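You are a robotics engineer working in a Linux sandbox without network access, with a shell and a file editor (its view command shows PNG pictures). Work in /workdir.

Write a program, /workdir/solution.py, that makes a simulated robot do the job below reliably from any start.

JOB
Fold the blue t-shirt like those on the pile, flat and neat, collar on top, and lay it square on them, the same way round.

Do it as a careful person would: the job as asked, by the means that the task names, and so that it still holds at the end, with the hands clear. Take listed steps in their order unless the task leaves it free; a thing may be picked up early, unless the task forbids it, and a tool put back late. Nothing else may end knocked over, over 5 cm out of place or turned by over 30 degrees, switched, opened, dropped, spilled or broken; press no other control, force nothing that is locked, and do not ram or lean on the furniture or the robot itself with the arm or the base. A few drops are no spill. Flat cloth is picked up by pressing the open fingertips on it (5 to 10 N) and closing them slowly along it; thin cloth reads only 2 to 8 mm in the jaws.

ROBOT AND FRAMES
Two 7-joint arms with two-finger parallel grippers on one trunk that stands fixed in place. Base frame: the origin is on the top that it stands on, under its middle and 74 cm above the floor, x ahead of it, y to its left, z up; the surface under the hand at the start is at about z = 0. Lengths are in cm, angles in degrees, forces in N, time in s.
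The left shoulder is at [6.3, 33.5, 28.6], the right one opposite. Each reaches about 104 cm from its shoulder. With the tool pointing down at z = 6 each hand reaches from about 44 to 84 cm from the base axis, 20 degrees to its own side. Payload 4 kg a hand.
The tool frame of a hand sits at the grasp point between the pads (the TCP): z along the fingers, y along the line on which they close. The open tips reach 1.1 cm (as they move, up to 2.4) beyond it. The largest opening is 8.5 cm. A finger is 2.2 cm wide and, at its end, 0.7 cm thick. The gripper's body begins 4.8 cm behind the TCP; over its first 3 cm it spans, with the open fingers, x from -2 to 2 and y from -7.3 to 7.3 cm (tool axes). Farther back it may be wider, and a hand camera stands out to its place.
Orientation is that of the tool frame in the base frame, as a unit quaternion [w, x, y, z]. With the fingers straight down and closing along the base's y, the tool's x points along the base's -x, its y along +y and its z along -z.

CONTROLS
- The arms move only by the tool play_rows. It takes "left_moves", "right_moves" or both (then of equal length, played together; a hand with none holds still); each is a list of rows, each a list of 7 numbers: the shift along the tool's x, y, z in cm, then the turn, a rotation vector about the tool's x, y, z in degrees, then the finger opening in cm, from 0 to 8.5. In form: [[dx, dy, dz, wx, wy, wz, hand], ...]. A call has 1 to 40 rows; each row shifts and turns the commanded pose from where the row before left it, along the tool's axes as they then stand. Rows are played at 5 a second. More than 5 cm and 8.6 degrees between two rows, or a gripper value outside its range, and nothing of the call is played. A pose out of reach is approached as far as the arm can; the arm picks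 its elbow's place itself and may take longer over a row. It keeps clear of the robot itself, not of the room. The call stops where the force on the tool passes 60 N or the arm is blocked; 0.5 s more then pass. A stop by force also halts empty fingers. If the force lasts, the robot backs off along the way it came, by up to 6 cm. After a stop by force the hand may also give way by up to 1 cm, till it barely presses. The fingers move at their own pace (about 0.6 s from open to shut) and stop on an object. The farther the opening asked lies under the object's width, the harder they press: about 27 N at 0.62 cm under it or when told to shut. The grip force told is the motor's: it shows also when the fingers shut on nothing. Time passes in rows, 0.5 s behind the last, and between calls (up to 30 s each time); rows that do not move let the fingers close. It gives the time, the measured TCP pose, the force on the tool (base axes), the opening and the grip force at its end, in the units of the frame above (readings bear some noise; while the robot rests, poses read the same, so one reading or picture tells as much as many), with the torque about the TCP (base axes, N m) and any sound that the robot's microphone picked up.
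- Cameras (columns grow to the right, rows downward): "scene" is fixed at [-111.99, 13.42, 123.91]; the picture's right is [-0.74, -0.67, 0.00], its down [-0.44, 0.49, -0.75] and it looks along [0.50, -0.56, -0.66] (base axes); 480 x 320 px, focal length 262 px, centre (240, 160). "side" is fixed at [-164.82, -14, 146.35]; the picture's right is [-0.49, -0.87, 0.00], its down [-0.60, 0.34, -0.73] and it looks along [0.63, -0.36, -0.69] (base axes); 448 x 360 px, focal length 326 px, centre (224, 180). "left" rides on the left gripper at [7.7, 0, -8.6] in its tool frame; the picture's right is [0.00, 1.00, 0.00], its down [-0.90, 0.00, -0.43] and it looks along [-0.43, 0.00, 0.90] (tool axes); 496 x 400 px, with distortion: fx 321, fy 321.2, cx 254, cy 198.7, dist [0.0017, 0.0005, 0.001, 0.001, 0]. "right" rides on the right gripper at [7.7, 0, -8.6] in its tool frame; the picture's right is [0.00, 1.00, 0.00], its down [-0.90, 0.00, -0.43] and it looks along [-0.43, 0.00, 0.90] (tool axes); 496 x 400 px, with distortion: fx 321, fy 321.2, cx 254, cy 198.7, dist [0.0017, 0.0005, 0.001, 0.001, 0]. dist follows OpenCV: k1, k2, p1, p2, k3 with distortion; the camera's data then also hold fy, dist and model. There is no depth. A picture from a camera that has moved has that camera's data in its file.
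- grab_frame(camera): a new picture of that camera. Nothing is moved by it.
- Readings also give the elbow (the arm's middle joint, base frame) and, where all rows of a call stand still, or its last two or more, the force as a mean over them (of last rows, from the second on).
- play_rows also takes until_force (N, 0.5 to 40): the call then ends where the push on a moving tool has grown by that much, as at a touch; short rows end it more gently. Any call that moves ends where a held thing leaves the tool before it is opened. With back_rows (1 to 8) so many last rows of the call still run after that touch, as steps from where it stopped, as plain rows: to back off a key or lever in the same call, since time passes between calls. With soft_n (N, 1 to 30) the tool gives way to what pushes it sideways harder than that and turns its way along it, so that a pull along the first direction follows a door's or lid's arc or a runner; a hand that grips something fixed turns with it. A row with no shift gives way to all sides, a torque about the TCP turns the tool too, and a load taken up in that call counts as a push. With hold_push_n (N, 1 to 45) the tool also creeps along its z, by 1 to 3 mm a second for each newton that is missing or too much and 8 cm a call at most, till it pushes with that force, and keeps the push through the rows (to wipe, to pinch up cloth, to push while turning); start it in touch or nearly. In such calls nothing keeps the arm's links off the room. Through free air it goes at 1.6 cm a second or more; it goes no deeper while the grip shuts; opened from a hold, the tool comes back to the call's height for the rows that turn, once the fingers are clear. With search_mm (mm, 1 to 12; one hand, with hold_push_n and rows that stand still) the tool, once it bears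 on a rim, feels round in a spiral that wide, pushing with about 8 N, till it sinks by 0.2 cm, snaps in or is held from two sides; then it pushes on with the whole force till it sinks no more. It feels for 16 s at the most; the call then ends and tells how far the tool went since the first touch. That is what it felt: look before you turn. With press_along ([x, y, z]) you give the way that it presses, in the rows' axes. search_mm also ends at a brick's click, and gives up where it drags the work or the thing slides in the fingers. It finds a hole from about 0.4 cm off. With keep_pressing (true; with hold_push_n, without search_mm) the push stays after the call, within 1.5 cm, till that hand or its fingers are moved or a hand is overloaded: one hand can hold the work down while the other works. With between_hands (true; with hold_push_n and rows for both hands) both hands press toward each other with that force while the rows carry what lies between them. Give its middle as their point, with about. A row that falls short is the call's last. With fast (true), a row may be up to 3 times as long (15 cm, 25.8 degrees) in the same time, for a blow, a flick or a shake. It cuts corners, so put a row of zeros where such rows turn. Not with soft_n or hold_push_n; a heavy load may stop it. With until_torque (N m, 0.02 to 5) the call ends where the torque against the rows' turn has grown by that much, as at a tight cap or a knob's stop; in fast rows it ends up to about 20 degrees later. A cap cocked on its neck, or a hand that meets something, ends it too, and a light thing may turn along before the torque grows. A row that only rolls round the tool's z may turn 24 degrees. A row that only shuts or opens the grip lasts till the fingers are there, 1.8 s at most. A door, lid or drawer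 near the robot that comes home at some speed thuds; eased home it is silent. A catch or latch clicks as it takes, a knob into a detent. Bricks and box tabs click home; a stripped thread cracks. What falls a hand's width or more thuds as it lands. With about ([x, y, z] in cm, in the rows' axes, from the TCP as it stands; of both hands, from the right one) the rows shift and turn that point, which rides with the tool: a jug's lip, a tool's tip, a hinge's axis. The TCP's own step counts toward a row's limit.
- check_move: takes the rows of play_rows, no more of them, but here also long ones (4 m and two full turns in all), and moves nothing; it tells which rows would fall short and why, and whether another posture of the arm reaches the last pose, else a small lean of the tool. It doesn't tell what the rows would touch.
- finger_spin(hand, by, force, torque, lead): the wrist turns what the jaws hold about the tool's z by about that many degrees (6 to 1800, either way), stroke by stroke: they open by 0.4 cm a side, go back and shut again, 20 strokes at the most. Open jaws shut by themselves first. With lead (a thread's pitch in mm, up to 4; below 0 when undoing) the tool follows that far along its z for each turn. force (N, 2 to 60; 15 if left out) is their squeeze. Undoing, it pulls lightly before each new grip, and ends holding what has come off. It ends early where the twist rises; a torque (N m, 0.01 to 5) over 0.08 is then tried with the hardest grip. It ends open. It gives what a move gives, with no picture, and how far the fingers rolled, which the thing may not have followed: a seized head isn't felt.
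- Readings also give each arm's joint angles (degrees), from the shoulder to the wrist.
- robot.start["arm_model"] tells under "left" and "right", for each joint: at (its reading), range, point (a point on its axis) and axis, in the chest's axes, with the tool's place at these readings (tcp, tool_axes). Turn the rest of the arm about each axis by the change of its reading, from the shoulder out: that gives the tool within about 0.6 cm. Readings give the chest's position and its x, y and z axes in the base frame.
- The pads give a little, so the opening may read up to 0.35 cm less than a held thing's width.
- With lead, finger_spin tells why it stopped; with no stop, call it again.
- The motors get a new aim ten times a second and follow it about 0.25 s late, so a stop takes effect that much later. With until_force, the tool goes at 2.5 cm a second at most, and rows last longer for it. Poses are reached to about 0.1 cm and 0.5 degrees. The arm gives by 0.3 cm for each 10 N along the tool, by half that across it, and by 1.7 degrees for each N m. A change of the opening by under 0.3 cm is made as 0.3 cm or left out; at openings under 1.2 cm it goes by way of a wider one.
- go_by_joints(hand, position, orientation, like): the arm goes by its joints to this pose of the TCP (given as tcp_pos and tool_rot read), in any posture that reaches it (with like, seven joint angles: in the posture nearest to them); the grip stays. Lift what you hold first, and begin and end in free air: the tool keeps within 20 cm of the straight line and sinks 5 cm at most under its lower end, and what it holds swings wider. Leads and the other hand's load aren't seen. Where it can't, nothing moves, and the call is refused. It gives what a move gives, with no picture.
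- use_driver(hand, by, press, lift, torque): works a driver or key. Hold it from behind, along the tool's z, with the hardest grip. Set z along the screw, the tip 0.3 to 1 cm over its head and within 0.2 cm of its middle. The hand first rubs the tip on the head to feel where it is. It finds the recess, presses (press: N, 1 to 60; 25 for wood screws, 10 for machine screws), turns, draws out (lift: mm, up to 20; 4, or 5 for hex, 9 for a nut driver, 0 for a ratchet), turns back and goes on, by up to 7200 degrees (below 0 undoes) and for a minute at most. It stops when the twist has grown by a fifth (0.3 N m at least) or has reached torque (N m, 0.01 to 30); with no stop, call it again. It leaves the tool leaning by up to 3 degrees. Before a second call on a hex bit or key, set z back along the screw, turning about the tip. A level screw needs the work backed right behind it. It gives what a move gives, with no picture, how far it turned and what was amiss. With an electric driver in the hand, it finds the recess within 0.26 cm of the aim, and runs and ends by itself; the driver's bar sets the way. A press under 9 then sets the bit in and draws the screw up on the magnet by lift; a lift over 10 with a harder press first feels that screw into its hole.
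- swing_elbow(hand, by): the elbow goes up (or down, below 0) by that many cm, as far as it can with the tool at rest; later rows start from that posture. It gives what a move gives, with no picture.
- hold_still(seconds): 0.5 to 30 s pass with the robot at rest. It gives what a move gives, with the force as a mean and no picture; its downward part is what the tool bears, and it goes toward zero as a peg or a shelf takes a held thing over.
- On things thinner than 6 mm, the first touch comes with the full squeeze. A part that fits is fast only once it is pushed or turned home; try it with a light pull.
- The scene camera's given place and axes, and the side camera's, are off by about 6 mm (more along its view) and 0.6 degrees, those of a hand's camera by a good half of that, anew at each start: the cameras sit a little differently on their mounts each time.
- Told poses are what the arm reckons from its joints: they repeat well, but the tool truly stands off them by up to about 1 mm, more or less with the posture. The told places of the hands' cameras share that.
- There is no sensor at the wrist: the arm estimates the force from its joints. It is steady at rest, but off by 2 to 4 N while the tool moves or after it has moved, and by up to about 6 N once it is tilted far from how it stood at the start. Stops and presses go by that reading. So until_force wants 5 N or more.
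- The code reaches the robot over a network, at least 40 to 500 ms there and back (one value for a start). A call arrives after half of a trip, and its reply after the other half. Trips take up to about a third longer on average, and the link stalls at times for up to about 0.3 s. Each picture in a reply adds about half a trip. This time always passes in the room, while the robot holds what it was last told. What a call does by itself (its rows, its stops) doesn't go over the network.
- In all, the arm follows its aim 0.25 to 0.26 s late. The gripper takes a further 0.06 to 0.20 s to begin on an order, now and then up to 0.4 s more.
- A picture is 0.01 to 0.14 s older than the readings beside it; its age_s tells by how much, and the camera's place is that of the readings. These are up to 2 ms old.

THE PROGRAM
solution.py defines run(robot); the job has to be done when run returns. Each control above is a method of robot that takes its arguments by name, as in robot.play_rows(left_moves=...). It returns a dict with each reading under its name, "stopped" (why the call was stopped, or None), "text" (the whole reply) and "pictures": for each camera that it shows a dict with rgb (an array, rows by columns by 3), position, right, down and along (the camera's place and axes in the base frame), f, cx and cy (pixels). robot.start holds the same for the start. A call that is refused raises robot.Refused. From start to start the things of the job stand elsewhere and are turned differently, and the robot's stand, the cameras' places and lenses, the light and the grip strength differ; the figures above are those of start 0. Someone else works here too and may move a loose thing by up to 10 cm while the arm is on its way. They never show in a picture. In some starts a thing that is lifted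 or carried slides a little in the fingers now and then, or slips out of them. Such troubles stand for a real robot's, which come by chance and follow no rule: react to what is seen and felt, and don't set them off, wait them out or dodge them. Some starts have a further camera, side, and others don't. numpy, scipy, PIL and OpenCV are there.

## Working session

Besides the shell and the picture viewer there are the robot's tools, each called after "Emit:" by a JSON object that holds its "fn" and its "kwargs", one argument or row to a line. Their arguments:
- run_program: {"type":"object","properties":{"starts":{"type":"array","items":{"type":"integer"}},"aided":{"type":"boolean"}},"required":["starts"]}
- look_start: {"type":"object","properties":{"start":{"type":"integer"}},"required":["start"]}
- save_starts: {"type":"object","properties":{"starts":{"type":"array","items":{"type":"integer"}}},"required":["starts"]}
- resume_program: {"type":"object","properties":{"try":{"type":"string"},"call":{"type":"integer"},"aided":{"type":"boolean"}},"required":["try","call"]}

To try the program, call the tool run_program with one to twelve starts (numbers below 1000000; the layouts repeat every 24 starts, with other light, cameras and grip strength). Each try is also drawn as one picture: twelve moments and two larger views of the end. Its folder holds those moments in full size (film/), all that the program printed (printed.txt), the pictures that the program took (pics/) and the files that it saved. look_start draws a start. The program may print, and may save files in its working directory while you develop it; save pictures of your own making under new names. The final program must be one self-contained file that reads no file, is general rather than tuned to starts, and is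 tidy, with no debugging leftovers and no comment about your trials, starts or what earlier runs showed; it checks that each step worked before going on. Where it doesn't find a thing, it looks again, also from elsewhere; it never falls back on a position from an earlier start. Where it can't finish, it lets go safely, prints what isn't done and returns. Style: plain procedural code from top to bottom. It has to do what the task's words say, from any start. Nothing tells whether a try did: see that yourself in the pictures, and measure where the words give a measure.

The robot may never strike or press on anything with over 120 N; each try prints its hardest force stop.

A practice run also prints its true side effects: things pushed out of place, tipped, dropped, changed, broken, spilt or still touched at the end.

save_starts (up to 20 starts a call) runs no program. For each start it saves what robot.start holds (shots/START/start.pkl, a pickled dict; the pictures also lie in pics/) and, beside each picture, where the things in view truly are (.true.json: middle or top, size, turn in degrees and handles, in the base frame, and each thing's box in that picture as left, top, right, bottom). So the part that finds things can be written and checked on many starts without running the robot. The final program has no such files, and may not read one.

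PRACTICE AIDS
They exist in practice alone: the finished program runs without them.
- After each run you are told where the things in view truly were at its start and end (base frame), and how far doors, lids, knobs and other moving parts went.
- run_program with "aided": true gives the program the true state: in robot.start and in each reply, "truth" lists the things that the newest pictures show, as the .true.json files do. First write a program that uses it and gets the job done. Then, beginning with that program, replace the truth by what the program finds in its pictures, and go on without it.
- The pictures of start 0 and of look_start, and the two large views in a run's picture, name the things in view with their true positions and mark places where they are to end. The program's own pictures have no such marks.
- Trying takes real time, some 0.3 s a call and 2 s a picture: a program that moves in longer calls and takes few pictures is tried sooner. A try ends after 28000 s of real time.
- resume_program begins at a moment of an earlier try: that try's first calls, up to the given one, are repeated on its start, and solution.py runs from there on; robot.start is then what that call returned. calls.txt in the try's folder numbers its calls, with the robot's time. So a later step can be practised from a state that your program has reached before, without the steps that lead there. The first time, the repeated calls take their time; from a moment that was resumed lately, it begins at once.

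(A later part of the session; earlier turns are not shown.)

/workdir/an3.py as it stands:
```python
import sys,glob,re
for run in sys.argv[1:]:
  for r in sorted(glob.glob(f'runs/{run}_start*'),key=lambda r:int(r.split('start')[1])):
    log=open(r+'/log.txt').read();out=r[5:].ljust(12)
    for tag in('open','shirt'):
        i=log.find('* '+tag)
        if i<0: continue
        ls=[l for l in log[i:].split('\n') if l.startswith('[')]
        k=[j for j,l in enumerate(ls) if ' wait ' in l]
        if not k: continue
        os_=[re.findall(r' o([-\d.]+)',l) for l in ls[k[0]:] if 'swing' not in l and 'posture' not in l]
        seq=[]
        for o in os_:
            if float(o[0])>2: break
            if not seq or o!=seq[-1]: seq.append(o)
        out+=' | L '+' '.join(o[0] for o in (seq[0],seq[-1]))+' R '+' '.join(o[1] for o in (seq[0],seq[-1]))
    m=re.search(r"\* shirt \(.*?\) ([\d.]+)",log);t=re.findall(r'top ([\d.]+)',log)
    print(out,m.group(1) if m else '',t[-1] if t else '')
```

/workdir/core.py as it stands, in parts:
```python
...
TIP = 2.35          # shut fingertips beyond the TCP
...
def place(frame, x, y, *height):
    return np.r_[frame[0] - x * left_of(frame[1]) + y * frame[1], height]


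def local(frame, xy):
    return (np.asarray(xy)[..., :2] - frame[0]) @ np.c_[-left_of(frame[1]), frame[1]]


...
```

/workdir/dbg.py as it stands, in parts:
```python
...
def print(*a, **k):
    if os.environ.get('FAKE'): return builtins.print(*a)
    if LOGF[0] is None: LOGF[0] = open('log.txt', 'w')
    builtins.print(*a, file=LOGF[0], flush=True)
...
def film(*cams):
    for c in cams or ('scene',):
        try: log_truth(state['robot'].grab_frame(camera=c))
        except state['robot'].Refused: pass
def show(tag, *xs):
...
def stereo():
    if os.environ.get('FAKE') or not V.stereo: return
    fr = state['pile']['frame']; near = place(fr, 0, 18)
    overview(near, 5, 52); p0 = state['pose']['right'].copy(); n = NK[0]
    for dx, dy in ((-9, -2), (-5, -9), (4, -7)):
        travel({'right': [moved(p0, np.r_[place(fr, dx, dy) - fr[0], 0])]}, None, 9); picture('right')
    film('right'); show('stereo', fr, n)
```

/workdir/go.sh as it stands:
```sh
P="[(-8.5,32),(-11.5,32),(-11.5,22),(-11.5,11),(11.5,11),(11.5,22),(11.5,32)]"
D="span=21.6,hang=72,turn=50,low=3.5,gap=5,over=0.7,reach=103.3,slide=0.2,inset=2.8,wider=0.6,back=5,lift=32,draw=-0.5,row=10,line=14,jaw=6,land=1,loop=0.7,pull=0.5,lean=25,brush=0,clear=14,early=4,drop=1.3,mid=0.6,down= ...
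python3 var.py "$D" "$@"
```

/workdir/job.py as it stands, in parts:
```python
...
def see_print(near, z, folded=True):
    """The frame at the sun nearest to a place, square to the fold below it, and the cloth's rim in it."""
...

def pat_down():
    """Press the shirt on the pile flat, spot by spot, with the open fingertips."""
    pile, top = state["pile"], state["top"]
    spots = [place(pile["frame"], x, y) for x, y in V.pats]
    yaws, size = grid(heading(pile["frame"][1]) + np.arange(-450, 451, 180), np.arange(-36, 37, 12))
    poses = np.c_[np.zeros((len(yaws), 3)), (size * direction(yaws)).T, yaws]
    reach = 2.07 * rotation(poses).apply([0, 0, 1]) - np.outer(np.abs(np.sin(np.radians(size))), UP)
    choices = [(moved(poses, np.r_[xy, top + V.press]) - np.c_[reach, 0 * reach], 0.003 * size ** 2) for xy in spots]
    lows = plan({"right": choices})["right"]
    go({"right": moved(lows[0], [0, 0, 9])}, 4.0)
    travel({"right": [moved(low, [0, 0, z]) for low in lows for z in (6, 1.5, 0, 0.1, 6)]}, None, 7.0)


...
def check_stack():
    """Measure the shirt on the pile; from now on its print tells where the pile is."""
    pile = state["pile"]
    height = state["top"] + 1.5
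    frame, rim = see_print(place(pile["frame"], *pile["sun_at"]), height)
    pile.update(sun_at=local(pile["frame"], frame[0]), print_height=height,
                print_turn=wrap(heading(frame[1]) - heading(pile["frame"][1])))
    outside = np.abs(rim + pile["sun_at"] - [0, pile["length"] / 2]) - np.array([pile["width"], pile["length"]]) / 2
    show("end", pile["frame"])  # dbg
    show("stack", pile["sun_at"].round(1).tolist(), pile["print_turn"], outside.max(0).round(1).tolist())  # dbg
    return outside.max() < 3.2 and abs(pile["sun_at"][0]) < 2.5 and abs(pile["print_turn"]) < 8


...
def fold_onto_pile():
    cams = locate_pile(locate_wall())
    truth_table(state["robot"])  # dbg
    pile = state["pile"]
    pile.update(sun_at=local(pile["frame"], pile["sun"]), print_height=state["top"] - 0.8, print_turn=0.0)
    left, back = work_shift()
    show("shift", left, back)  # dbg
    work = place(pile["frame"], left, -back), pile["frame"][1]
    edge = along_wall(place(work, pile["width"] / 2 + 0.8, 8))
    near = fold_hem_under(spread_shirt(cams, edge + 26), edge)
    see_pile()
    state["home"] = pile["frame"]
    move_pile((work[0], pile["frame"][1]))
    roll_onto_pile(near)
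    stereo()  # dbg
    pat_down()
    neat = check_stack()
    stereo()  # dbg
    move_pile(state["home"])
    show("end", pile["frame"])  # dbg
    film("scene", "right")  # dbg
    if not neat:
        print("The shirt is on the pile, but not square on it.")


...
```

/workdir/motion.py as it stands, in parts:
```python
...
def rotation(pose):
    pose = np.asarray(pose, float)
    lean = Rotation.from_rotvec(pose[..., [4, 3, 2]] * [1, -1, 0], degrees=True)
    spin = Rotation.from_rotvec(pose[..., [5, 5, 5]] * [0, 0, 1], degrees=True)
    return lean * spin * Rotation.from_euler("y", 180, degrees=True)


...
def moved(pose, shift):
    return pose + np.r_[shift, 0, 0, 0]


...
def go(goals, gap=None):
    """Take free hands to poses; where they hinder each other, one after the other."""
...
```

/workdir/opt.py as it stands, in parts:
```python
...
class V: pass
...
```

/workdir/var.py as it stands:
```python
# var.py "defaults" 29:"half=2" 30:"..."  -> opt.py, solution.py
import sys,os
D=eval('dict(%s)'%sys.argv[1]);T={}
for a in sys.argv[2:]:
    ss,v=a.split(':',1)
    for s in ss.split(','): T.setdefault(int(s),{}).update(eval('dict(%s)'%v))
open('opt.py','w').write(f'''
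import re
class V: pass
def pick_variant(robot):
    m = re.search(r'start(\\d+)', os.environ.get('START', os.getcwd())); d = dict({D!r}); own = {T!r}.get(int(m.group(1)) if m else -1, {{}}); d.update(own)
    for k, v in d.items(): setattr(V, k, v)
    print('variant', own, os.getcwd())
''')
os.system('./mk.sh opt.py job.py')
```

View /workdir/v/a.png

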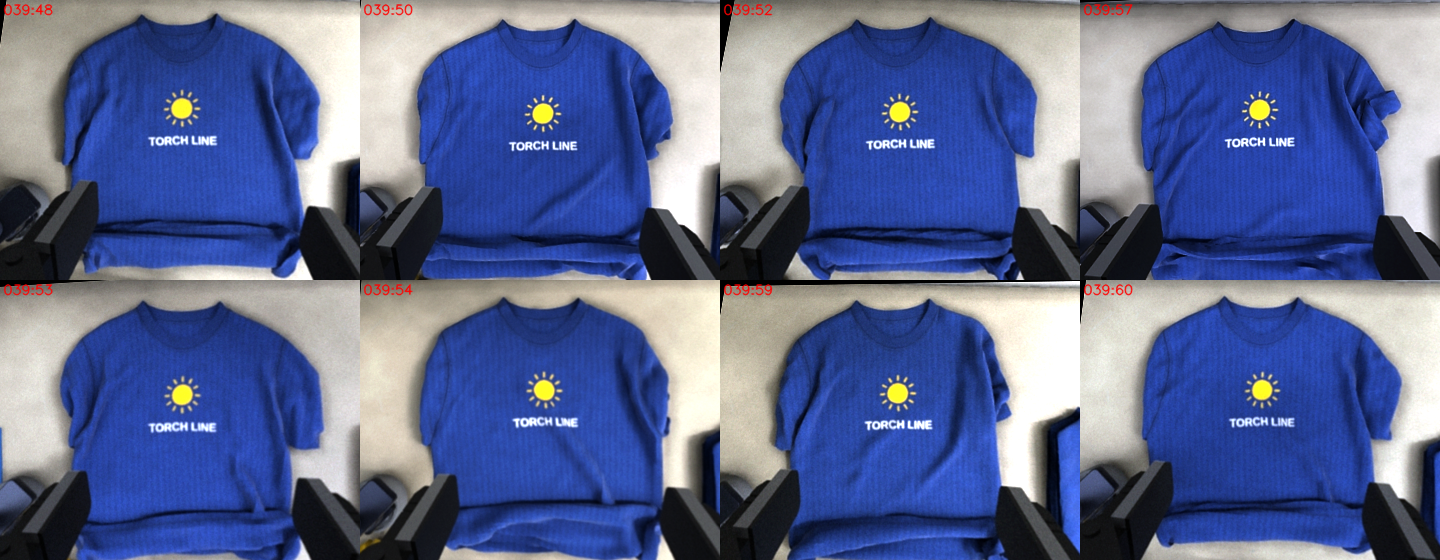

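```bash
cd /workdir; sed -n '/\* open/,/\* pile/p' runs/039_start53/log.txt | cut -c1-230
```

```text
   * open ('F', [50.4, 4.6], -1.1) 18.96 18.91 [82.8, 44.4]
   * swung 4.89 4.89
[586s t=77.1] play  l:[69.8, 40.3, 11.2] [-6, 7, 134] F[-1, 0, 1] o5.04 r:[31.8, 41.0, 11.1] [-6, 6, 133] F[-1, -2, 0] o4.99
      J [61, 35, -25, 102, 11, 53, -43] dE8 c0 [40, 41, 71, 121, -47, 64, 11] dE21 c0 lerr0 w22 rerr1 w36
[587s t=78.3] swing left  l:[69.8, 40.3, 11.3] [-6, 7, 134] F[-1, 0, 0] o5.04 r:[31.7, 41.0, 11.2] [-6, 6, 134] F[-1, -2, -1] o4.99 left hand out of reach, approached as far as the arm can: row 1
      J [66, 34, -16, 103, 5, 53, -38] dE5 c0 [40, 41, 71, 120, -46, 64, 11] dE21 c0
[590s t=80.9] posture  l:[69.8, 40.3, 11.3] [-6, 7, 134] F[-1, 0, 0] o5.04 r:[31.7, 41.0, 11.2] [-6, 6, 134] F[1, -4, -2] o4.99
      J [66, 34, -16, 103, 5, 53, -38] dE5 c0 [16, 26, 31, 120, -24, 48, -15] dE7 c0
   wanted right [ 15.  26.  30. 120. -24.  48. -15.]
[591s t=82.3] swing right  l:[69.8, 40.3, 11.3] [-6, 7, 134] F[-1, 0, 0] o5.04 r:[31.7, 41.0, 11.2] [-6, 6, 134] F[0, -2, -4] o4.99 right hand out of reach, approached as far as the arm can: row 1
      J [66, 34, -16, 103, 5, 53, -38] dE5 c0 [6, 25, 18, 119, -18, 46, -22] dE4 c0
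[629s t=86.2] play  l:[69.7, 40.5, 2.8] [-6, 6, 134] F[0, -1, 3] o0.36 r:[31.9, 41.1, 2.8] [-6, 7, 134] F[1, -1, 7] o0.39
      J [68, 43, -14, 107, 7, 39, -39] dE5 c0 [1, 36, 12, 124, -25, 30, -14] dE3 c0 lerr0 w25 rerr0 w45
[644s t=87.3] wait  l:[69.7, 40.5, 2.8] [-6, 6, 134] F[0, -1, 4] o0.36 r:[31.9, 41.1, 2.8] [-6, 7, 134] F[1, -1, 7] o0.39
      J [68, 43, -14, 107, 7, 39, -39] dE5 c0 [1, 36, 12, 124, -25, 30, -14] dE3 c0
[702s t=91.5] play  l:[70.6, 7.1, 34.2] [-1, 11, 127] F[1, 0, -2] o0.36 r:[31.9, 12.3, 34.1] [-6, 8, 127] F[0, -1, 0] o0.36
      J [28, 8, -10, 92, 10, 87, 14] dE1 c0 [22, 40, 18, 45, -20, 102, -63] dE3 c0 lerr1 w14 rerr1 w39
   own [[72.5, 13.5, 1.8], [30.9, 18.0, 0.7], [27.3, 16.2, 10.5], [76.3, 1.3, 9.4]] neck [51.2, 8.2, 0.2] open 0.12 top 33.5
[759s t=96.2] play  l:[75.0, 37.4, 3.3] [-5, 8, 127] F[0, 2, 1] o0.36 r:[36.3, 42.8, 3.4] [-5, 7, 127] F[2, -2, 1] o0.39
      J [66, 39, -19, 117, 13, 35, -40] dE7 c0 [3, 32, 12, 132, -31, 25, -17] dE3 c0 lerr1 w14 rerr1 w39
[776s t=98.8] play  l:[74.5, 37.4, 13.4] [-5, 7, 127] F[0, 1, -1] o2.96 r:[35.9, 42.8, 13.4] [-5, 7, 127] F[-1, -2, -1] o2.99
      J [61, 27, -24, 111, 8, 52, -35] dE6 c0 [11, 17, 22, 126, -18, 46, -30] dE3 c0 lerr1 w21 rerr0 w47
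[779s t=100.9] play  l:[49.1, 19.9, 38.3] [0, 0, 127] F[0, 0, 0] o8.53 r:[35.9, 42.8, 13.3] [-5, 7, 127] F[-1, -2, -1] o2.99
      J [40, 34, -19, 48, 10, 100, -1] dE4 c0 [11, 17, 22, 126, -18, 46, -30] dE3 c0 lerr1 w14
[781s t=103.7] play  l:[49.1, 19.9, 38.3] [0, 0, 127] F[0, 0, 0] o8.53 r:[6.1, 54.4, 45.0] [20, 9, 225] F[-1, -3, 0] o8.53
      J [41, 34, -19, 48, 10, 100, -1] dE4 c0 [-75, 28, -55, 58, 6, 91, 72] dE10 c0 rerr76 w57
   cam 8
   * pile ('F', [-0.5, 28.7], -3.3)
```

```bash
cd /workdir && cat > an4.py <<'E'
import sys,glob,re,numpy as np
for run in sys.argv[1:]:
  for r in sorted(glob.glob(f'runs/{run}_start*'),key=lambda r:int(r.split('start')[1])):
    log=open(r+'/log.txt').read()
    F=r"\('F', \[([-\d.]+), ([-\d.]+)\], ([-\d.]+)\)"
    o=re.search(r"\* open "+F,log);h=re.search(r"\* shirt "+F+r" ([\d.]+)",log);p=re.search(r"'length': ([\d.]+)",log);sw=re.search(r"\* swung \S+ (\S+)",log)
    if not(o and h): continue
    t=re.findall(r'top ([\d.]+)',log);v=re.search(r'variant (\{.*?\})',log)
    print(r[5:].ljust(12),'AB'[int(r.split('start')[1])%24 not in(1,3,8,10,15,17,20,21)],'pile',p.group(1),'open w',o.group(2),'dw %.1f'%(float(h.group(2))-float(o.group(2))),'du %.1f'%(float(h.group(1))-float(o.group(1))),'H',h.group(4),'sum %.1f'%(float(h.group(4))+float(h.group(2))-float(o.group(2))-float(p.group(1))),'sw',sw.group(1) if sw else 0,'top',t[-1] if t else '',v.group(1)[:70] if v else '')
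E
python3 an4.py 037 038 039
```

```text
037_start1   A pile 35.37 open w 5.5 dw 1.7 du 0.1 H 36.2 sum 2.5 sw 0 top 8.1 {'span': 21.6, 'hang': 72, 'turn': 50, 'low': 3.5, 'gap': 4, 'over': 1
037_start3   A pile 35.07 open w 4.5 dw 1.2 du -0.1 H 36.24 sum 2.4 sw 0 top 7.6 {'span': 21.6, 'hang': 72, 'turn': 50, 'low': 3.5, 'gap': 4, 'over': 1
037_start4   B pile 35.62 open w 5.5 dw 0.8 du -0.2 H 36.87 sum 2.0 sw 0 top 7.5 {'span': 21.6, 'hang': 72, 'turn': 50, 'low': 3.5, 'gap': 4, 'over': 1
037_start5   B pile 34.99 open w 5.5 dw 1.7 du -1.7 H 35.77 sum 2.5 sw 0 top 8.4 {'span': 21.6, 'hang': 72, 'turn': 50, 'low': 3.5, 'gap': 4, 'over': 1
037_start8   A pile 35.41 open w 2.2 dw 1.8 du -0.1 H 36.15 sum 2.5 sw 0 top 7.2 {'span': 21.6, 'hang': 72, 'turn': 50, 'low': 3.5, 'gap': 4, 'over': 1
037_start10  A pile 35.41 open w 2.9 dw 1.6 du -0.2 H 36.24 sum 2.4 sw 0 top 7.8 {'span': 21.6, 'hang': 72, 'turn': 50, 'low': 3.5, 'gap': 4, 'over': 1
037_start17  A pile 35.17 open w 3.7 dw 1.1 du 0.7 H 35.31 sum 1.2 sw 0 top 7.7 {'span': 21.6, 'hang': 72, 'turn': 50, 'low': 3.5, 'gap': 4, 'over': 1
037_start20  A pile 35.18 open w 2.6 dw 2.1 du -0.7 H 34.77 sum 1.7 sw 0 top 7.6 {'span': 21.6, 'hang': 72, 'turn': 50, 'low': 3.5, 'gap': 4, 'over': 1
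037_start21  A pile 35.4 open w 4.0 dw 1.7 du 0.0 H 36.38 sum 2.7 sw 0 top 8.2 {'span': 21.6, 'hang': 72, 'turn': 50, 'low': 3.5, 'gap': 4, 'over': 1
037_start22  B pile 35.05 open w 4.5 dw 1.2 du 0.3 H 35.32 sum 1.5 sw 0 top 8.8 {'span': 21.6, 'hang': 72, 'turn': 50, 'low': 3.5, 'gap': 4, 'over': 1
038_start0   B pile 35.27 open w 4.0 dw 0.8 du 1.3 H 36.53 sum 2.1 sw 6.05 top 8.4 {'span': 21.6, 'hang': 72, 'turn': 50, 'low': 3.5, 'gap': 4, 'over': 1
038_start2   B pile 35.7 open w 4.2 dw 1.8 du -0.1 H 36.47 sum 2.6 sw 4.38 top 7.5 {'span': 21.6, 'hang': 72, 'turn': 50, 'low': 3.5, 'gap': 5, 'over': 1
038_start4   B pile 35.62 open w 5.4 dw 0.0 du 0.1 H 36.88 sum 1.3 sw 5.84 top 9.0 {'span': 21.6, 'hang': 72, 'turn': 50, 'low': 3.5, 'gap': 4, 'over': 1
038_start5   B pile 35.04 open w 5.1 dw 1.7 du -2.2 H 36.16 sum 2.8 sw 5.92 top 7.4 {'span': 21.6, 'hang': 72, 'turn': 50, 'low': 3.5, 'gap': 5, 'over': 1
038_start6   B pile 35.51 open w 4.3 dw 1.0 du -0.4 H 36.45 sum 1.9 sw 5.71 top 7.1 {'span': 21.6, 'hang': 72, 'turn': 50, 'low': 3.5, 'gap': 4, 'over': 1
038_start9   B pile 34.78 open w 4.6 dw 2.3 du -1.2 H 35.26 sum 2.8 sw 6.5 top 7.4 {'span': 21.6, 'hang': 72, 'turn': 50, 'low': 3.5, 'gap': 5, 'over': 1
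038_start12  B pile 35.54 open w 6.0 dw 1.5 du 0.5 H 36.81 sum 2.8 sw 4.13 top 7.7 {'span': 21.6, 'hang': 72, 'turn': 50, 'low': 3.5, 'gap': 5, 'over': 1
038_start13  B pile 35.84 open w 5.0 dw 1.3 du -0.6 H 36.84 sum 2.3 sw 4.42 top 7.4 {'span': 21.6, 'hang': 72, 'turn': 50, 'low': 3.5, 'gap': 4, 'over': 1
038_start18  B pile 35.52 open w 4.8 dw 2.4 du 1.5 H 36.68 sum 3.6 sw 5.64 top 7.9 {'span': 21.6, 'hang': 72, 'turn': 50, 'low': 3.5, 'gap': 5, 'over': 1
038_start19  B pile 34.97 open w 4.0 dw 2.2 du 0.7 H 35.62 sum 2.9 sw 4.28 top 8.9 {'span': 21.6, 'hang': 72, 'turn': 50, 'low': 3.5, 'gap': 4, 'over': 1
038_start22  B pile 34.99 open w 3.7 dw 2.2 du -1.1 H 35.86 sum 3.1 sw 6.5 top 7.8 {'span': 21.6, 'hang': 72, 'turn': 50, 'low': 3.5, 'gap': 4, 'over': 1
038_start23  B pile 35.38 open w 5.3 dw 0.7 du -0.1 H 36.85 sum 2.2 sw 5.65 top 7.9 {'span': 21.6, 'hang': 72, 'turn': 50, 'low': 3.5, 'gap': 5, 'over': 1
039_start48  B pile 35.65 open w 6.1 dw 1.1 du 2.1 H 36.43 sum 1.9 sw 4.28 top 7.3 {'span': 21.0, 'jaw': 6.5}
039_start49  A pile 35.1 open w 4.8 dw 1.6 du 0.6 H 36.24 sum 2.7 sw 0 top 7.1 {'span': 21.0, 'jaw': 6.5, 'mid': -1.2}
039_start50  B pile 35.86 open w 4.9 dw 2.1 du 0.3 H 35.73 sum 2.0 sw 6.5 top 7.8 {'jaw': 6.5, 'mid': -1.2}
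039_start51  A pile 35.53 open w 3.8 dw 1.4 du -0.2 H 35.3 sum 1.2 sw 0 top 7.2 {'jaw': 6.5}
039_start52  B pile 35.61 open w 5.2 dw 1.7 du 1.0 H 36.67 sum 2.8 sw 5.26 top 7.8 {'span': 21.0, 'mid': -1.2}
039_start53  B pile 35.5 open w 4.6 dw 3.1 du 1.3 H 33.78 sum 1.4 sw 4.89 top 7.9 {}
039_start54  B pile 35.5 open w 5.3 dw 2.3 du 1.1 H 34.83 sum 1.6 sw 5.32 top 8.5 {'span': 21.0, 'jaw': 6.5, 'mid': -1.2}
039_start56  A pile 35.78 open w 1.9 dw 1.1 du 0.0 H 36.32 sum 1.6 sw 0 top 7.6 {'span': 21.0}
039_start57  B pile 35.49 open w 4.1 dw 0.7 du -0.1 H 36.31 sum 1.5 sw 4.83 top 8.0 {'jaw': 6.5}
039_start58  A pile 35.13 open w 3.9 dw 1.4 du -0.3 H 35.6 sum 1.9 sw 0 top 7.6 {'mid': -1.2}
039_start59  B pile 34.93 open w 3.5 dw 1.9 du 0.2 H 34.87 sum 1.8 sw 4.79 top 8.3 {'span': 21.0}
039_start60  B pile 34.83 open w 5.7 dw 1.1 du 1.2 H 34.88 sum 1.1 sw 4.56 top 8.8 {'mid': -1.2}
```

```bash
cd /workdir && I=0,1 python3 sh.py 4 7 039:49,039:50,039:54,039:57,039:59,039:60; for s in 48 49 50 51 52 53 54 56 57 58 59 60; do echo -n "$s: "; grep -o "top [0-9.]*" runs/039_start$s/log.txt | tail -3 | tr '\n' ' '; echo; done
```

```text
039:49 0 [-0.8  1.2  1.8  2.4  3.2]
039:49 1 [-0.9  1.   1.8  2.1  2.7]
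039:50 0 [0.2 2.2 2.8 3.6 4.5]
039:50 1 [0.  1.9 2.5 3.3 4. ]
039:54 0 [0.  1.9 2.5 2.8 3.4]
039:54 1 [-0.3  1.8  2.4  2.8  3.3]
039:57 0 [0.6 1.8 2.4 3.  4.3]
039:57 1 [0.4 1.3 2.1 2.5 3.3]
039:59 0 [-0.2  1.2  1.7  1.9  2.7]
039:59 1 [-0.5  0.9  1.3  1.8  2.4]
039:60 0 [-0.6  1.2  1.7  2.1  3. ]
039:60 1 [-0.9  0.9  1.5  1.9  2.5]
48: top 8.8 top 7.3 top 7.3 
49: top 7.9 top 7.1 top 7.1 
50: top 8.9 top 7.8 top 7.8 
51: top 8.2 top 7.3 top 7.2 
52: top 8.8 top 7.8 top 7.8 
53: top 9.5 top 7.9 top 7.9 
54: top 9.3 top 8.5 top 8.5 
56: top 8.8 top 7.6 top 7.6 
57: top 9.8 top 8.1 top 8.0 
58: top 9.1 top 7.6 top 7.6 
59: top 9.3 top 8.3 top 8.3 
60: top 10.0 top 8.8 top 8.8 
```

View /workdir/v/a.png

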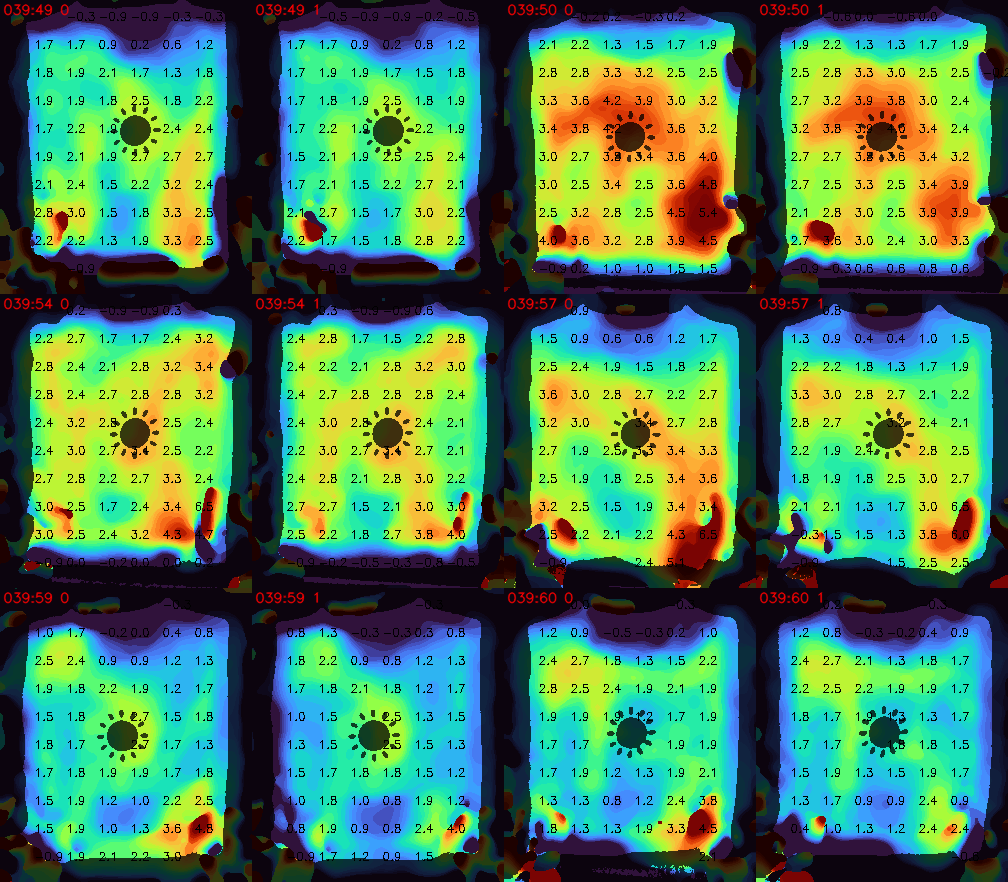

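```bash
cd /workdir && I=0 BOX=-19,2,22,41 python3 zm.py 039 4 17 48,49,50,51,52,53,54,56,57,58,59,60
```

```text
(no output)
```

View /workdir/v/a.png

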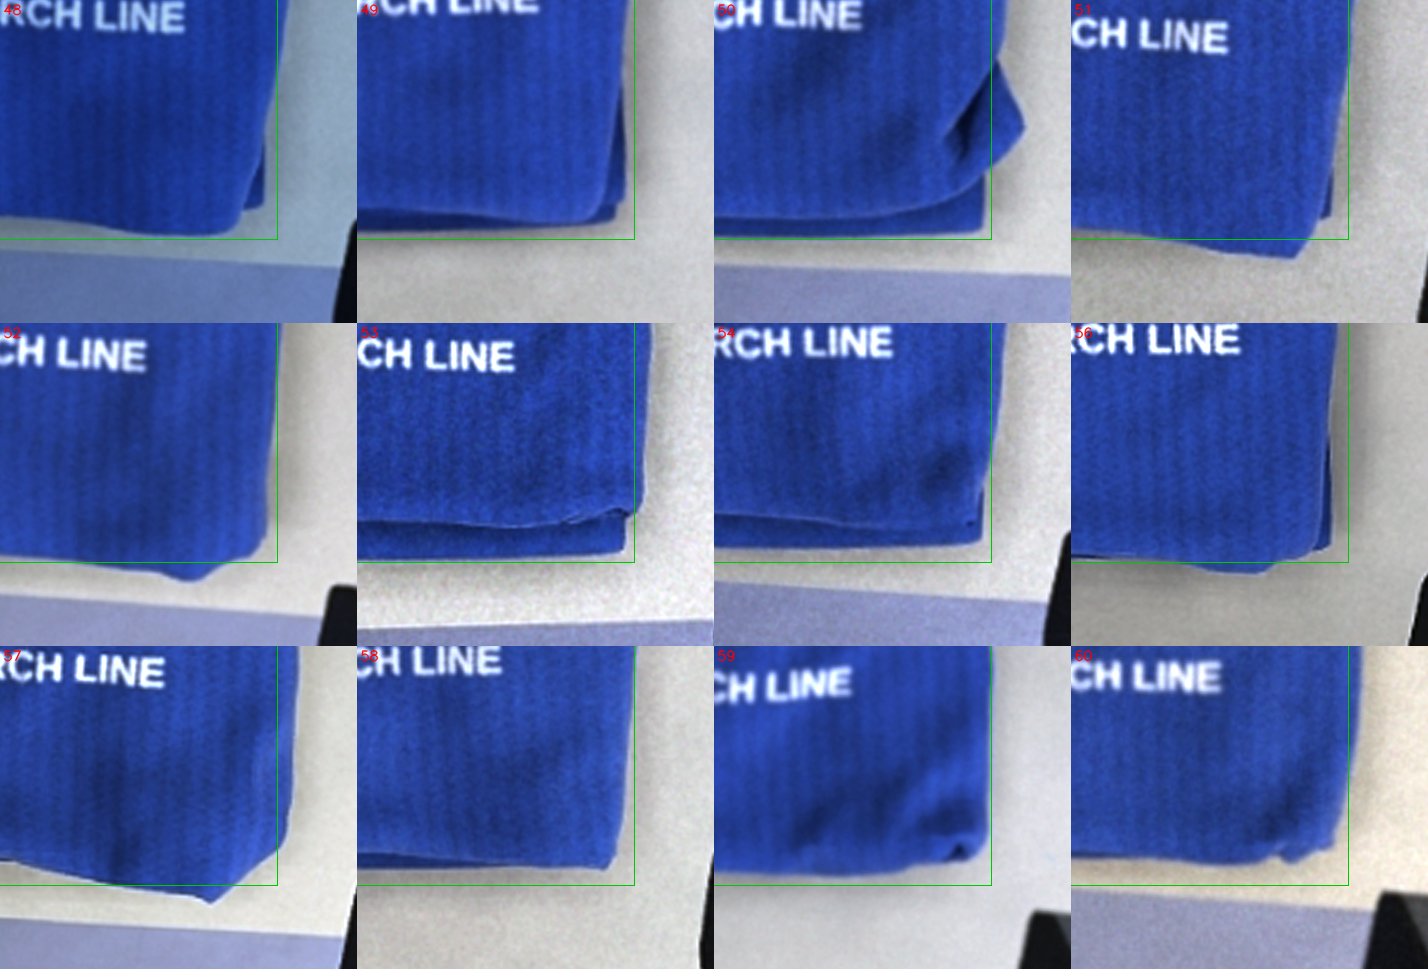

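```bash
cd /workdir && sed -n '/^def fold_hem_under/,/^def push_pile/p' job_038.py; grep -h variant runs/038_start2/log.txt | cut -c1-420; for r in 038_start2 038_start5 038_start9 038_start12 038_start18 038_start23 039_start48 039_start49 039_start50 039_start51 039_start52 039_start53 039_start54 039_start56 039_start57 039_start58 039_start59 039_start60; do echo -n "$r "; sed -n '/\* open/,/\* pile/p' runs/$r/log.txt | grep -A40 own | grep "play" | grep -v "o[2-8]\." | tail -1 | cut -c16-170; done
```

```text
def fold_hem_under(near, edge):
    """Lift the shirt by a line across its waist and lay it down again with the lower half beneath."""
    line = state["pile"]["length"] + V.over
    for attempt in range(3):
        frame, rim = shirt_frame(overview(near, 0.6), near, False)
        left, right = (min(side_edge(rim, side, line - 7, line) or 23.0, 24.0) - V.inset for side in (1, -1))
        show("open", frame, left, right, collar_tips(rim))  # dbg
        laid = swung_clear(frame, (left + V.wider, line + V.draw), edge)

        def level(axes, y, height, lean=0, wider=V.wider):
            return place(axes, left + wider, y, height), place(axes, -right - wider, y, height), -lean * axes[1]

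        grasps = ridge_pair(place(frame, left, line), place(frame, -right, line))[0]
        try:
            take_fold(grasps, V.gap + 0.5 * attempt)
            carry(grasps, [level(frame, line - 1.5, 4, 0, 0), level(frame, line - 12.5, 17),
                           level(frame, V.back + 3.5, V.lift - 3), level(laid, V.back, V.lift)])
        except Slipped:
            put_back(grasps)
            continue
        film()  # dbg
        carry(grasps, [level(laid, V.back, V.lift - 2), level(laid, line - 14.5, 16),
                       level(laid, line - 3.5, 5, 20), level(laid, line + V.draw, 1, 30)], 3.5)
        let_go()
        return place(laid, 0, COLLAR_TO_SUN)
    raise Trouble("the shirt's waist could not be held")


def push_pile(goal, x, y):
variant {'span': 21.6, 'hang': 72, 'turn': 50, 'low': 3.5, 'gap': 5, 'over': 1.4, 'reach': 103.3, 'slide': 0, 'inset': 2.8, 'wider': 0.6, 'back': 5, 'lift': 32.5, 'draw': -0.5, 'row': 10, 'line': 14, 'jaw': 6, 'land': 1, 'loop': 0.7, 'pull': 0.5, 'lean': 25, 'brush': 0, 'clear': 14, 'early': 4, 'drop': 0.8, 'sag': 1, 'skew': 2.5, 'skew2': 5.2, 'press': 0.7, 'pats': [(-8.5, 32), (-11.5, 32), (-11.5, 22), (-11.5, 11), 
038_start2 lay  l:[74.5, 38.6, 3.4] [-10, 3, 129] F[2, 0, 2] o0.33 r:[34.3, 42.9, 3.4] [-1, 11, 131] F[2, 2, 2] o0.45
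038_start5 lay  l:[74.8, 36.7, 3.3] [-5, 8, 124] F[2, 3, 6] o0.35 r:[36.6, 44.4, 3.5] [-5, 8, 124] F[1, 0, 3] o0.35
038_start9 lay  l:[74.9, 36.5, 3.2] [-5, 8, 126] F[0, 1, 3] o0.4 r:[37.5, 42.6, 3.5] [-5, 8, 126] F[1, 2, 3] o0.64
038_start12 lay  l:[70.6, 41.1, 3.4] [-12, 13, 131] F[1, 2, 8] o0.4 r:[29.3, 44.0, 3.4] [-2, 11, 132] F[1, 1, 3] o0.44
038_start18 lay  l:[69.7, 40.2, 3.4] [-10, 3, 132] F[2, 0, 6] o0.36 r:[30.0, 42.5, 3.3] [-2, 11, 133] F[2, -1, 2] o0.44
038_start23 play  l:[70.7, 38.2, 3.4] [-5, 7, 126] F[-2, 0, 2] o0.37 r:[31.4, 44.4, 3.4] [-5, 7, 126] F[2, 3, 6] o0.48
039_start48 play  l:[71.7, 40.8, 3.4] [-12, 14, 131] F[2, 0, 0] o0.36 r:[30.0, 43.4, 3.3] [-1, 11, 132] F[0, 1, 1] o0.43
039_start49 lay  l:[77.9, 39.5, 3.2] [-5, 18, 88] F[1, -3, 1] o0.48 r:[36.8, 40.6, 3.2] [5, -27, 268] F[2, 1, 1] o0.36
039_start50 lay  l:[76.9, 38.0, 3.2] [-10, 4, 128] F[0, -1, 4] o0.4 r:[36.6, 43.1, 3.6] [-6, 7, 128] F[2, 0, 4] o0.44
039_start51 lay  l:[78.4, 39.3, 3.2] [-6, 18, 90] F[2, -1, 4] o0.44 r:[37.3, 39.4, 3.0] [6, -27, 269] F[3, 0, 2] o0.44
039_start52 lay  l:[72.5, 39.6, 3.5] [-6, 7, 131] F[5, -1, 4] o0.48 r:[34.4, 43.0, 3.5] [-2, 11, 132] F[-1, 2, 0] o0.41
039_start53 lay  l:[75.0, 37.4, 3.3] [-5, 8, 127] F[0, 2, 1] o0.36 r:[36.3, 42.8, 3.4] [-5, 7, 127] F[2, -2, 1] o0.39
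039_start54 lay  l:[71.9, 37.7, 3.3] [-5, 7, 126] F[4, 1, 1] o0.36 r:[30.6, 44.1, 3.4] [0, 11, 127] F[-1, 3, 2] o0.36
039_start56  play  l:[77.4, 38.1, 3.3] [0, 18, 91] F[3, 0, 5] o0.36 r:[36.7, 37.6, 3.1] [7, -27, 270] F[0, 1, 3] o0.43
039_start57 lay  l:[74.5, 37.2, 3.4] [-5, 7, 129] F[4, 0, 3] o0.4 r:[33.8, 42.2, 3.4] [0, 0, 129] F[1, 2, 0] o0.4
039_start58 lay  l:[75.5, 38.6, 3.3] [7, 18, 89] F[1, 1, 6] o0.37 r:[35.3, 40.0, 3.3] [-1, -27, 268] F[2, 1, 3] o0.37
039_start59 lay  l:[70.2, 36.2, 3.4] [-5, 7, 129] F[3, 3, 7] o0.49 r:[31.3, 40.5, 3.5] [-1, 11, 129] F[1, 2, 5] o0.49
039_start60 lay  l:[71.6, 38.9, 3.5] [-10, 3, 130] F[1, 1, 5] o0.33 r:[31.3, 42.5, 3.4] [-1, 11, 131] F[1, 2, 3] o0.37
```

```bash
cd /workdir && python3 an3.py 038; for s in 0 2 4 5 6 9 12 13 18 19 22 23; do echo -n "$s "; grep -h variant runs/038_start$s/log.txt | grep -o -E "'(gap|over|slide|drop|row|skew2|early)': [-0-9.]*" | tr '\n' ' '; echo; done; sed -n '/^def roll_onto_pile/,/^def /p' job_038.py | sed -n 12,45p
```

```text
038_start0   | L 0.36 0.36 R 0.65 0.23 | L 0.76 0.65 R 0.68 0.52 36.53 8.4
038_start2   | L 0.33 0.33 R 0.45 0.45 | L 0.8 0.75 R 0.65 0.47 36.47 7.5
038_start4   | L 0.25 0.25 R 0.25 0.25 | L 0.45 0.39 R 0.67 0.64 36.88 9.0
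038_start5   | L 0.35 0.35 R 0.35 0.35 | L 0.81 0.73 R 0.73 0.68 36.16 7.4
038_start6   | L 0.84 0.39 R 0.28 0.28 | L 0.76 0.64 R 0.76 0.67 36.45 7.1
038_start9   | L 0.4 0.4 R 0.68 0.64 | L 0.64 0.52 R 0.64 0.6 35.26 7.4
038_start12  | L 0.36 0.4 R 0.44 0.44 | L 0.76 0.6 R 0.68 0.64 36.81 7.7
038_start13  | L 0.25 0.25 R 0.25 0.25 | L 0.68 0.65 R 0.72 0.68 36.84 7.4
038_start18  | L 0.36 0.36 R 0.4 0.44 | L 0.64 0.6 R 0.68 0.64 36.68 7.9
038_start19  | L 0.81 0.39 R 0.85 0.37 | L 0.69 0.6 R 0.71 0.37 35.62 8.9
038_start22  | L 0.4 0.4 R 0.52 0.32 | L 0.79 0.68 R 0.88 0.79 35.86 7.8
038_start23  | L 0.41 0.37 R 0.48 0.48 | L 0.59 0.55 R 0.7 0.63 36.85 7.9
0 'gap': 4 'over': 1.4 'slide': 0.4 'row': 10 'early': 4 'drop': 0.8 'skew2': 5.2 
2 'gap': 5 'over': 1.4 'slide': 0 'row': 10 'early': 4 'drop': 0.8 'skew2': 5.2 
4 'gap': 4 'over': 1.4 'slide': 0 'row': 10 'early': 4 'drop': 0.8 'skew2': 5.2 
5 'gap': 5 'over': 1.4 'slide': 0 'row': 10 'early': 4 'drop': 0.8 'skew2': 5.2 
6 'gap': 4 'over': 1.4 'slide': 0 'row': 10 'early': 4 'drop': 0.8 'skew2': 5.2 
9 'gap': 5 'over': 1.4 'slide': 0 'row': 10 'early': 4 'drop': 0.8 'skew2': 5.2 
12 'gap': 5 'over': 1.4 'slide': 0.4 'row': 10 'early': 4 'drop': 0.8 'skew2': 5.2 
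13 'gap': 4 'over': 1.4 'slide': 0 'row': 10 'early': 4 'drop': 0.8 'skew2': 5.2 
18 'gap': 5 'over': 1.4 'slide': 0.4 'row': 10 'early': 4 'drop': 0.8 'skew2': 5.2 
19 'gap': 4 'over': 1.4 'slide': 0.4 'row': 10 'early': 4 'drop': 0.8 'skew2': 5.2 
22 'gap': 4 'over': 1.4 'slide': 0 'row': 10 'early': 4 'drop': 0.8 'skew2': 5.2 
23 'gap': 5 'over': 1.4 'slide': 0 'row': 10 'early': 4 'drop': 0.8 'skew2': 5.2 
    grasps = ridge_pair(place(frame, V.line + 0.6 * middle, rows[0]), place(frame, V.line, rows[1]))[0]
    take_fold(grasps, V.jaw)
    inward, down = -left_of(pile["frame"][1]), (pile["length"] - length) / 2 - 0.7
    half, taken = V.line, V.jaw / 2 - 0.5
    hang = 23.3 + half - taken

    def here(x, z):
        return (*[place(frame, x, y, z) for y in rows], LEVEL)

    def there(x, z, lean=0, skew=0, drop=0):
        return (place(pile["frame"], x, rows[0] + down + drop, top + z),
                place(pile["frame"], x - skew, rows[1] + down + drop - 0.012 * skew ** 2, top + z), lean * inward)

    sideways = np.clip(abs(local(pile["frame"], frame[0])[1]) / 18, 0.4, 1)
    clear, drop = V.clear * sideways, V.drop * sideways
    land, radius = 23.3 - 2 * half - V.land, 2 * half - taken
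    carry(grasps, [here(half - 1, 4), here(2, 20), here(-8, top + hang + 6), there(land + 14, hang + clear, 0, 0, drop)], 3.5)
    film("scene", "side")  # dbg
    carry(grasps, [there(land + V.early, hang + 5, 0, V.skew / 2, drop), there(land, hang, 0, V.skew, drop),
                   there(-half - V.loop, radius, 0, V.skew2, drop), there(-half, radius - V.sag, -10, V.skew2, drop),
                   there(0.3 * radius - half, 0.8 * radius - V.sag, -20, V.skew2 / 2, drop / 2),
                   there(0.85 * radius - half, 0.25 * radius + 1 - V.sag / 2, -V.lean),
                   there(radius - half + V.pull, 1.8, -V.lean)], 3.0)
    let_go(sweep=V.brush * inward)


@guarded  # dbg
def run(robot):
```

```bash
cd /workdir && cp job.py job_039.py && python3 - <<'E'
s=open('job.py').read()
s=s.replace('def pat_down():','def pat_down(pats, gap):').replace('for x, y in V.pats]','for x, y in pats]').replace('go({"right": moved(lows[0], [0, 0, 9])}, 4.0)','go({"right": moved(lows[0], [0, 0, 9])}, gap)')
s=s.replace('''    reach = 2.07 * rotation(poses)''','''    reach = (TIP - 0.0175 * gap ** 2) * rotation(poses)''')
s=s.replace('''    stereo()  # dbg
    pat_down()
    neat = check_stack()
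    stereo()  # dbg
''','''    film()  # dbg
    pat_down(V.pats, 4.0)
    film()  # dbg
    see_print(place(pile["frame"], 0, 18), 5); show("end", pile["frame"])  # dbg
    for pats, gap in V.more:
        pat_down(pats, gap)
        film(); show("patted")  # dbg
    neat = check_stack()
    stereo()  # dbg
''')
s=s.replace('''    outside = np.abs(rim + pile["sun_at"] - [0, pile["length"] / 2])''','''    rim = local(pile["frame"], np.array([place(frame, *point) for point in rim]))
    outside = np.abs(rim - [0, pile["length"] / 2])''')
open('job.py','w').write(s)
g=open('go.sh').read()
g=g.replace('over=0.7','over=1.4').replace('lift=32,','lift=32.5,').replace('pats=$P"','pats=$P,more=$M"').replace('D="','M="[([(-11.8,34.3),(-11.8,29)],2.0),([(-7,27),(-7,20),(-8,8),(-3,13),(4,13),(8,8),(7,20),(11.8,34.3)],4.0),([(-9,34.3),(-12,32.5),(-10.5,30)],2.0)]"\nD="')
open('go.sh','w').write(g)
E
bash go.sh 61,62,63,64,66,68:"row=11" 61,64,65,67,68,70:"span=21" 61,62,65,67,69,71:"mid=-1.2" 62,64,70,71,72:"slide=0" && cat dd.sh && N=70 ./dd.sh 13 15 | tail -8
```

```text
#!/bin/bash
n=$#; h=$(( (n+1)/2 ))
(python3 dry.py ${@:1:$h} > /tmp/a.txt 2>&1 & python3 dry.py ${@:$((h+1))} > /tmp/b.txt 2>&1; wait); cat /tmp/a.txt /tmp/b.txt | grep -v '^$' | cut -c1-200 | head -${N:-45}
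* shift 11.0 * centre 44.0 * wait 30 * swung 6.0 
   !! fold_onto_pile>fold_hem_under>take_fold>go {'arms': 1.0} 
 sim t 196 postures 1 cpu 15
===== 15 A
* shift 10.0 * centre 57.0 * wait 30 
   !! fold_onto_pile>move_pile>push_pile>go {'rwall': 1.0} 
   !! fold_onto_pile>move_pile>push_pile {'rwall': 1.0} 
 sim t 230 postures 2 cpu 15
```

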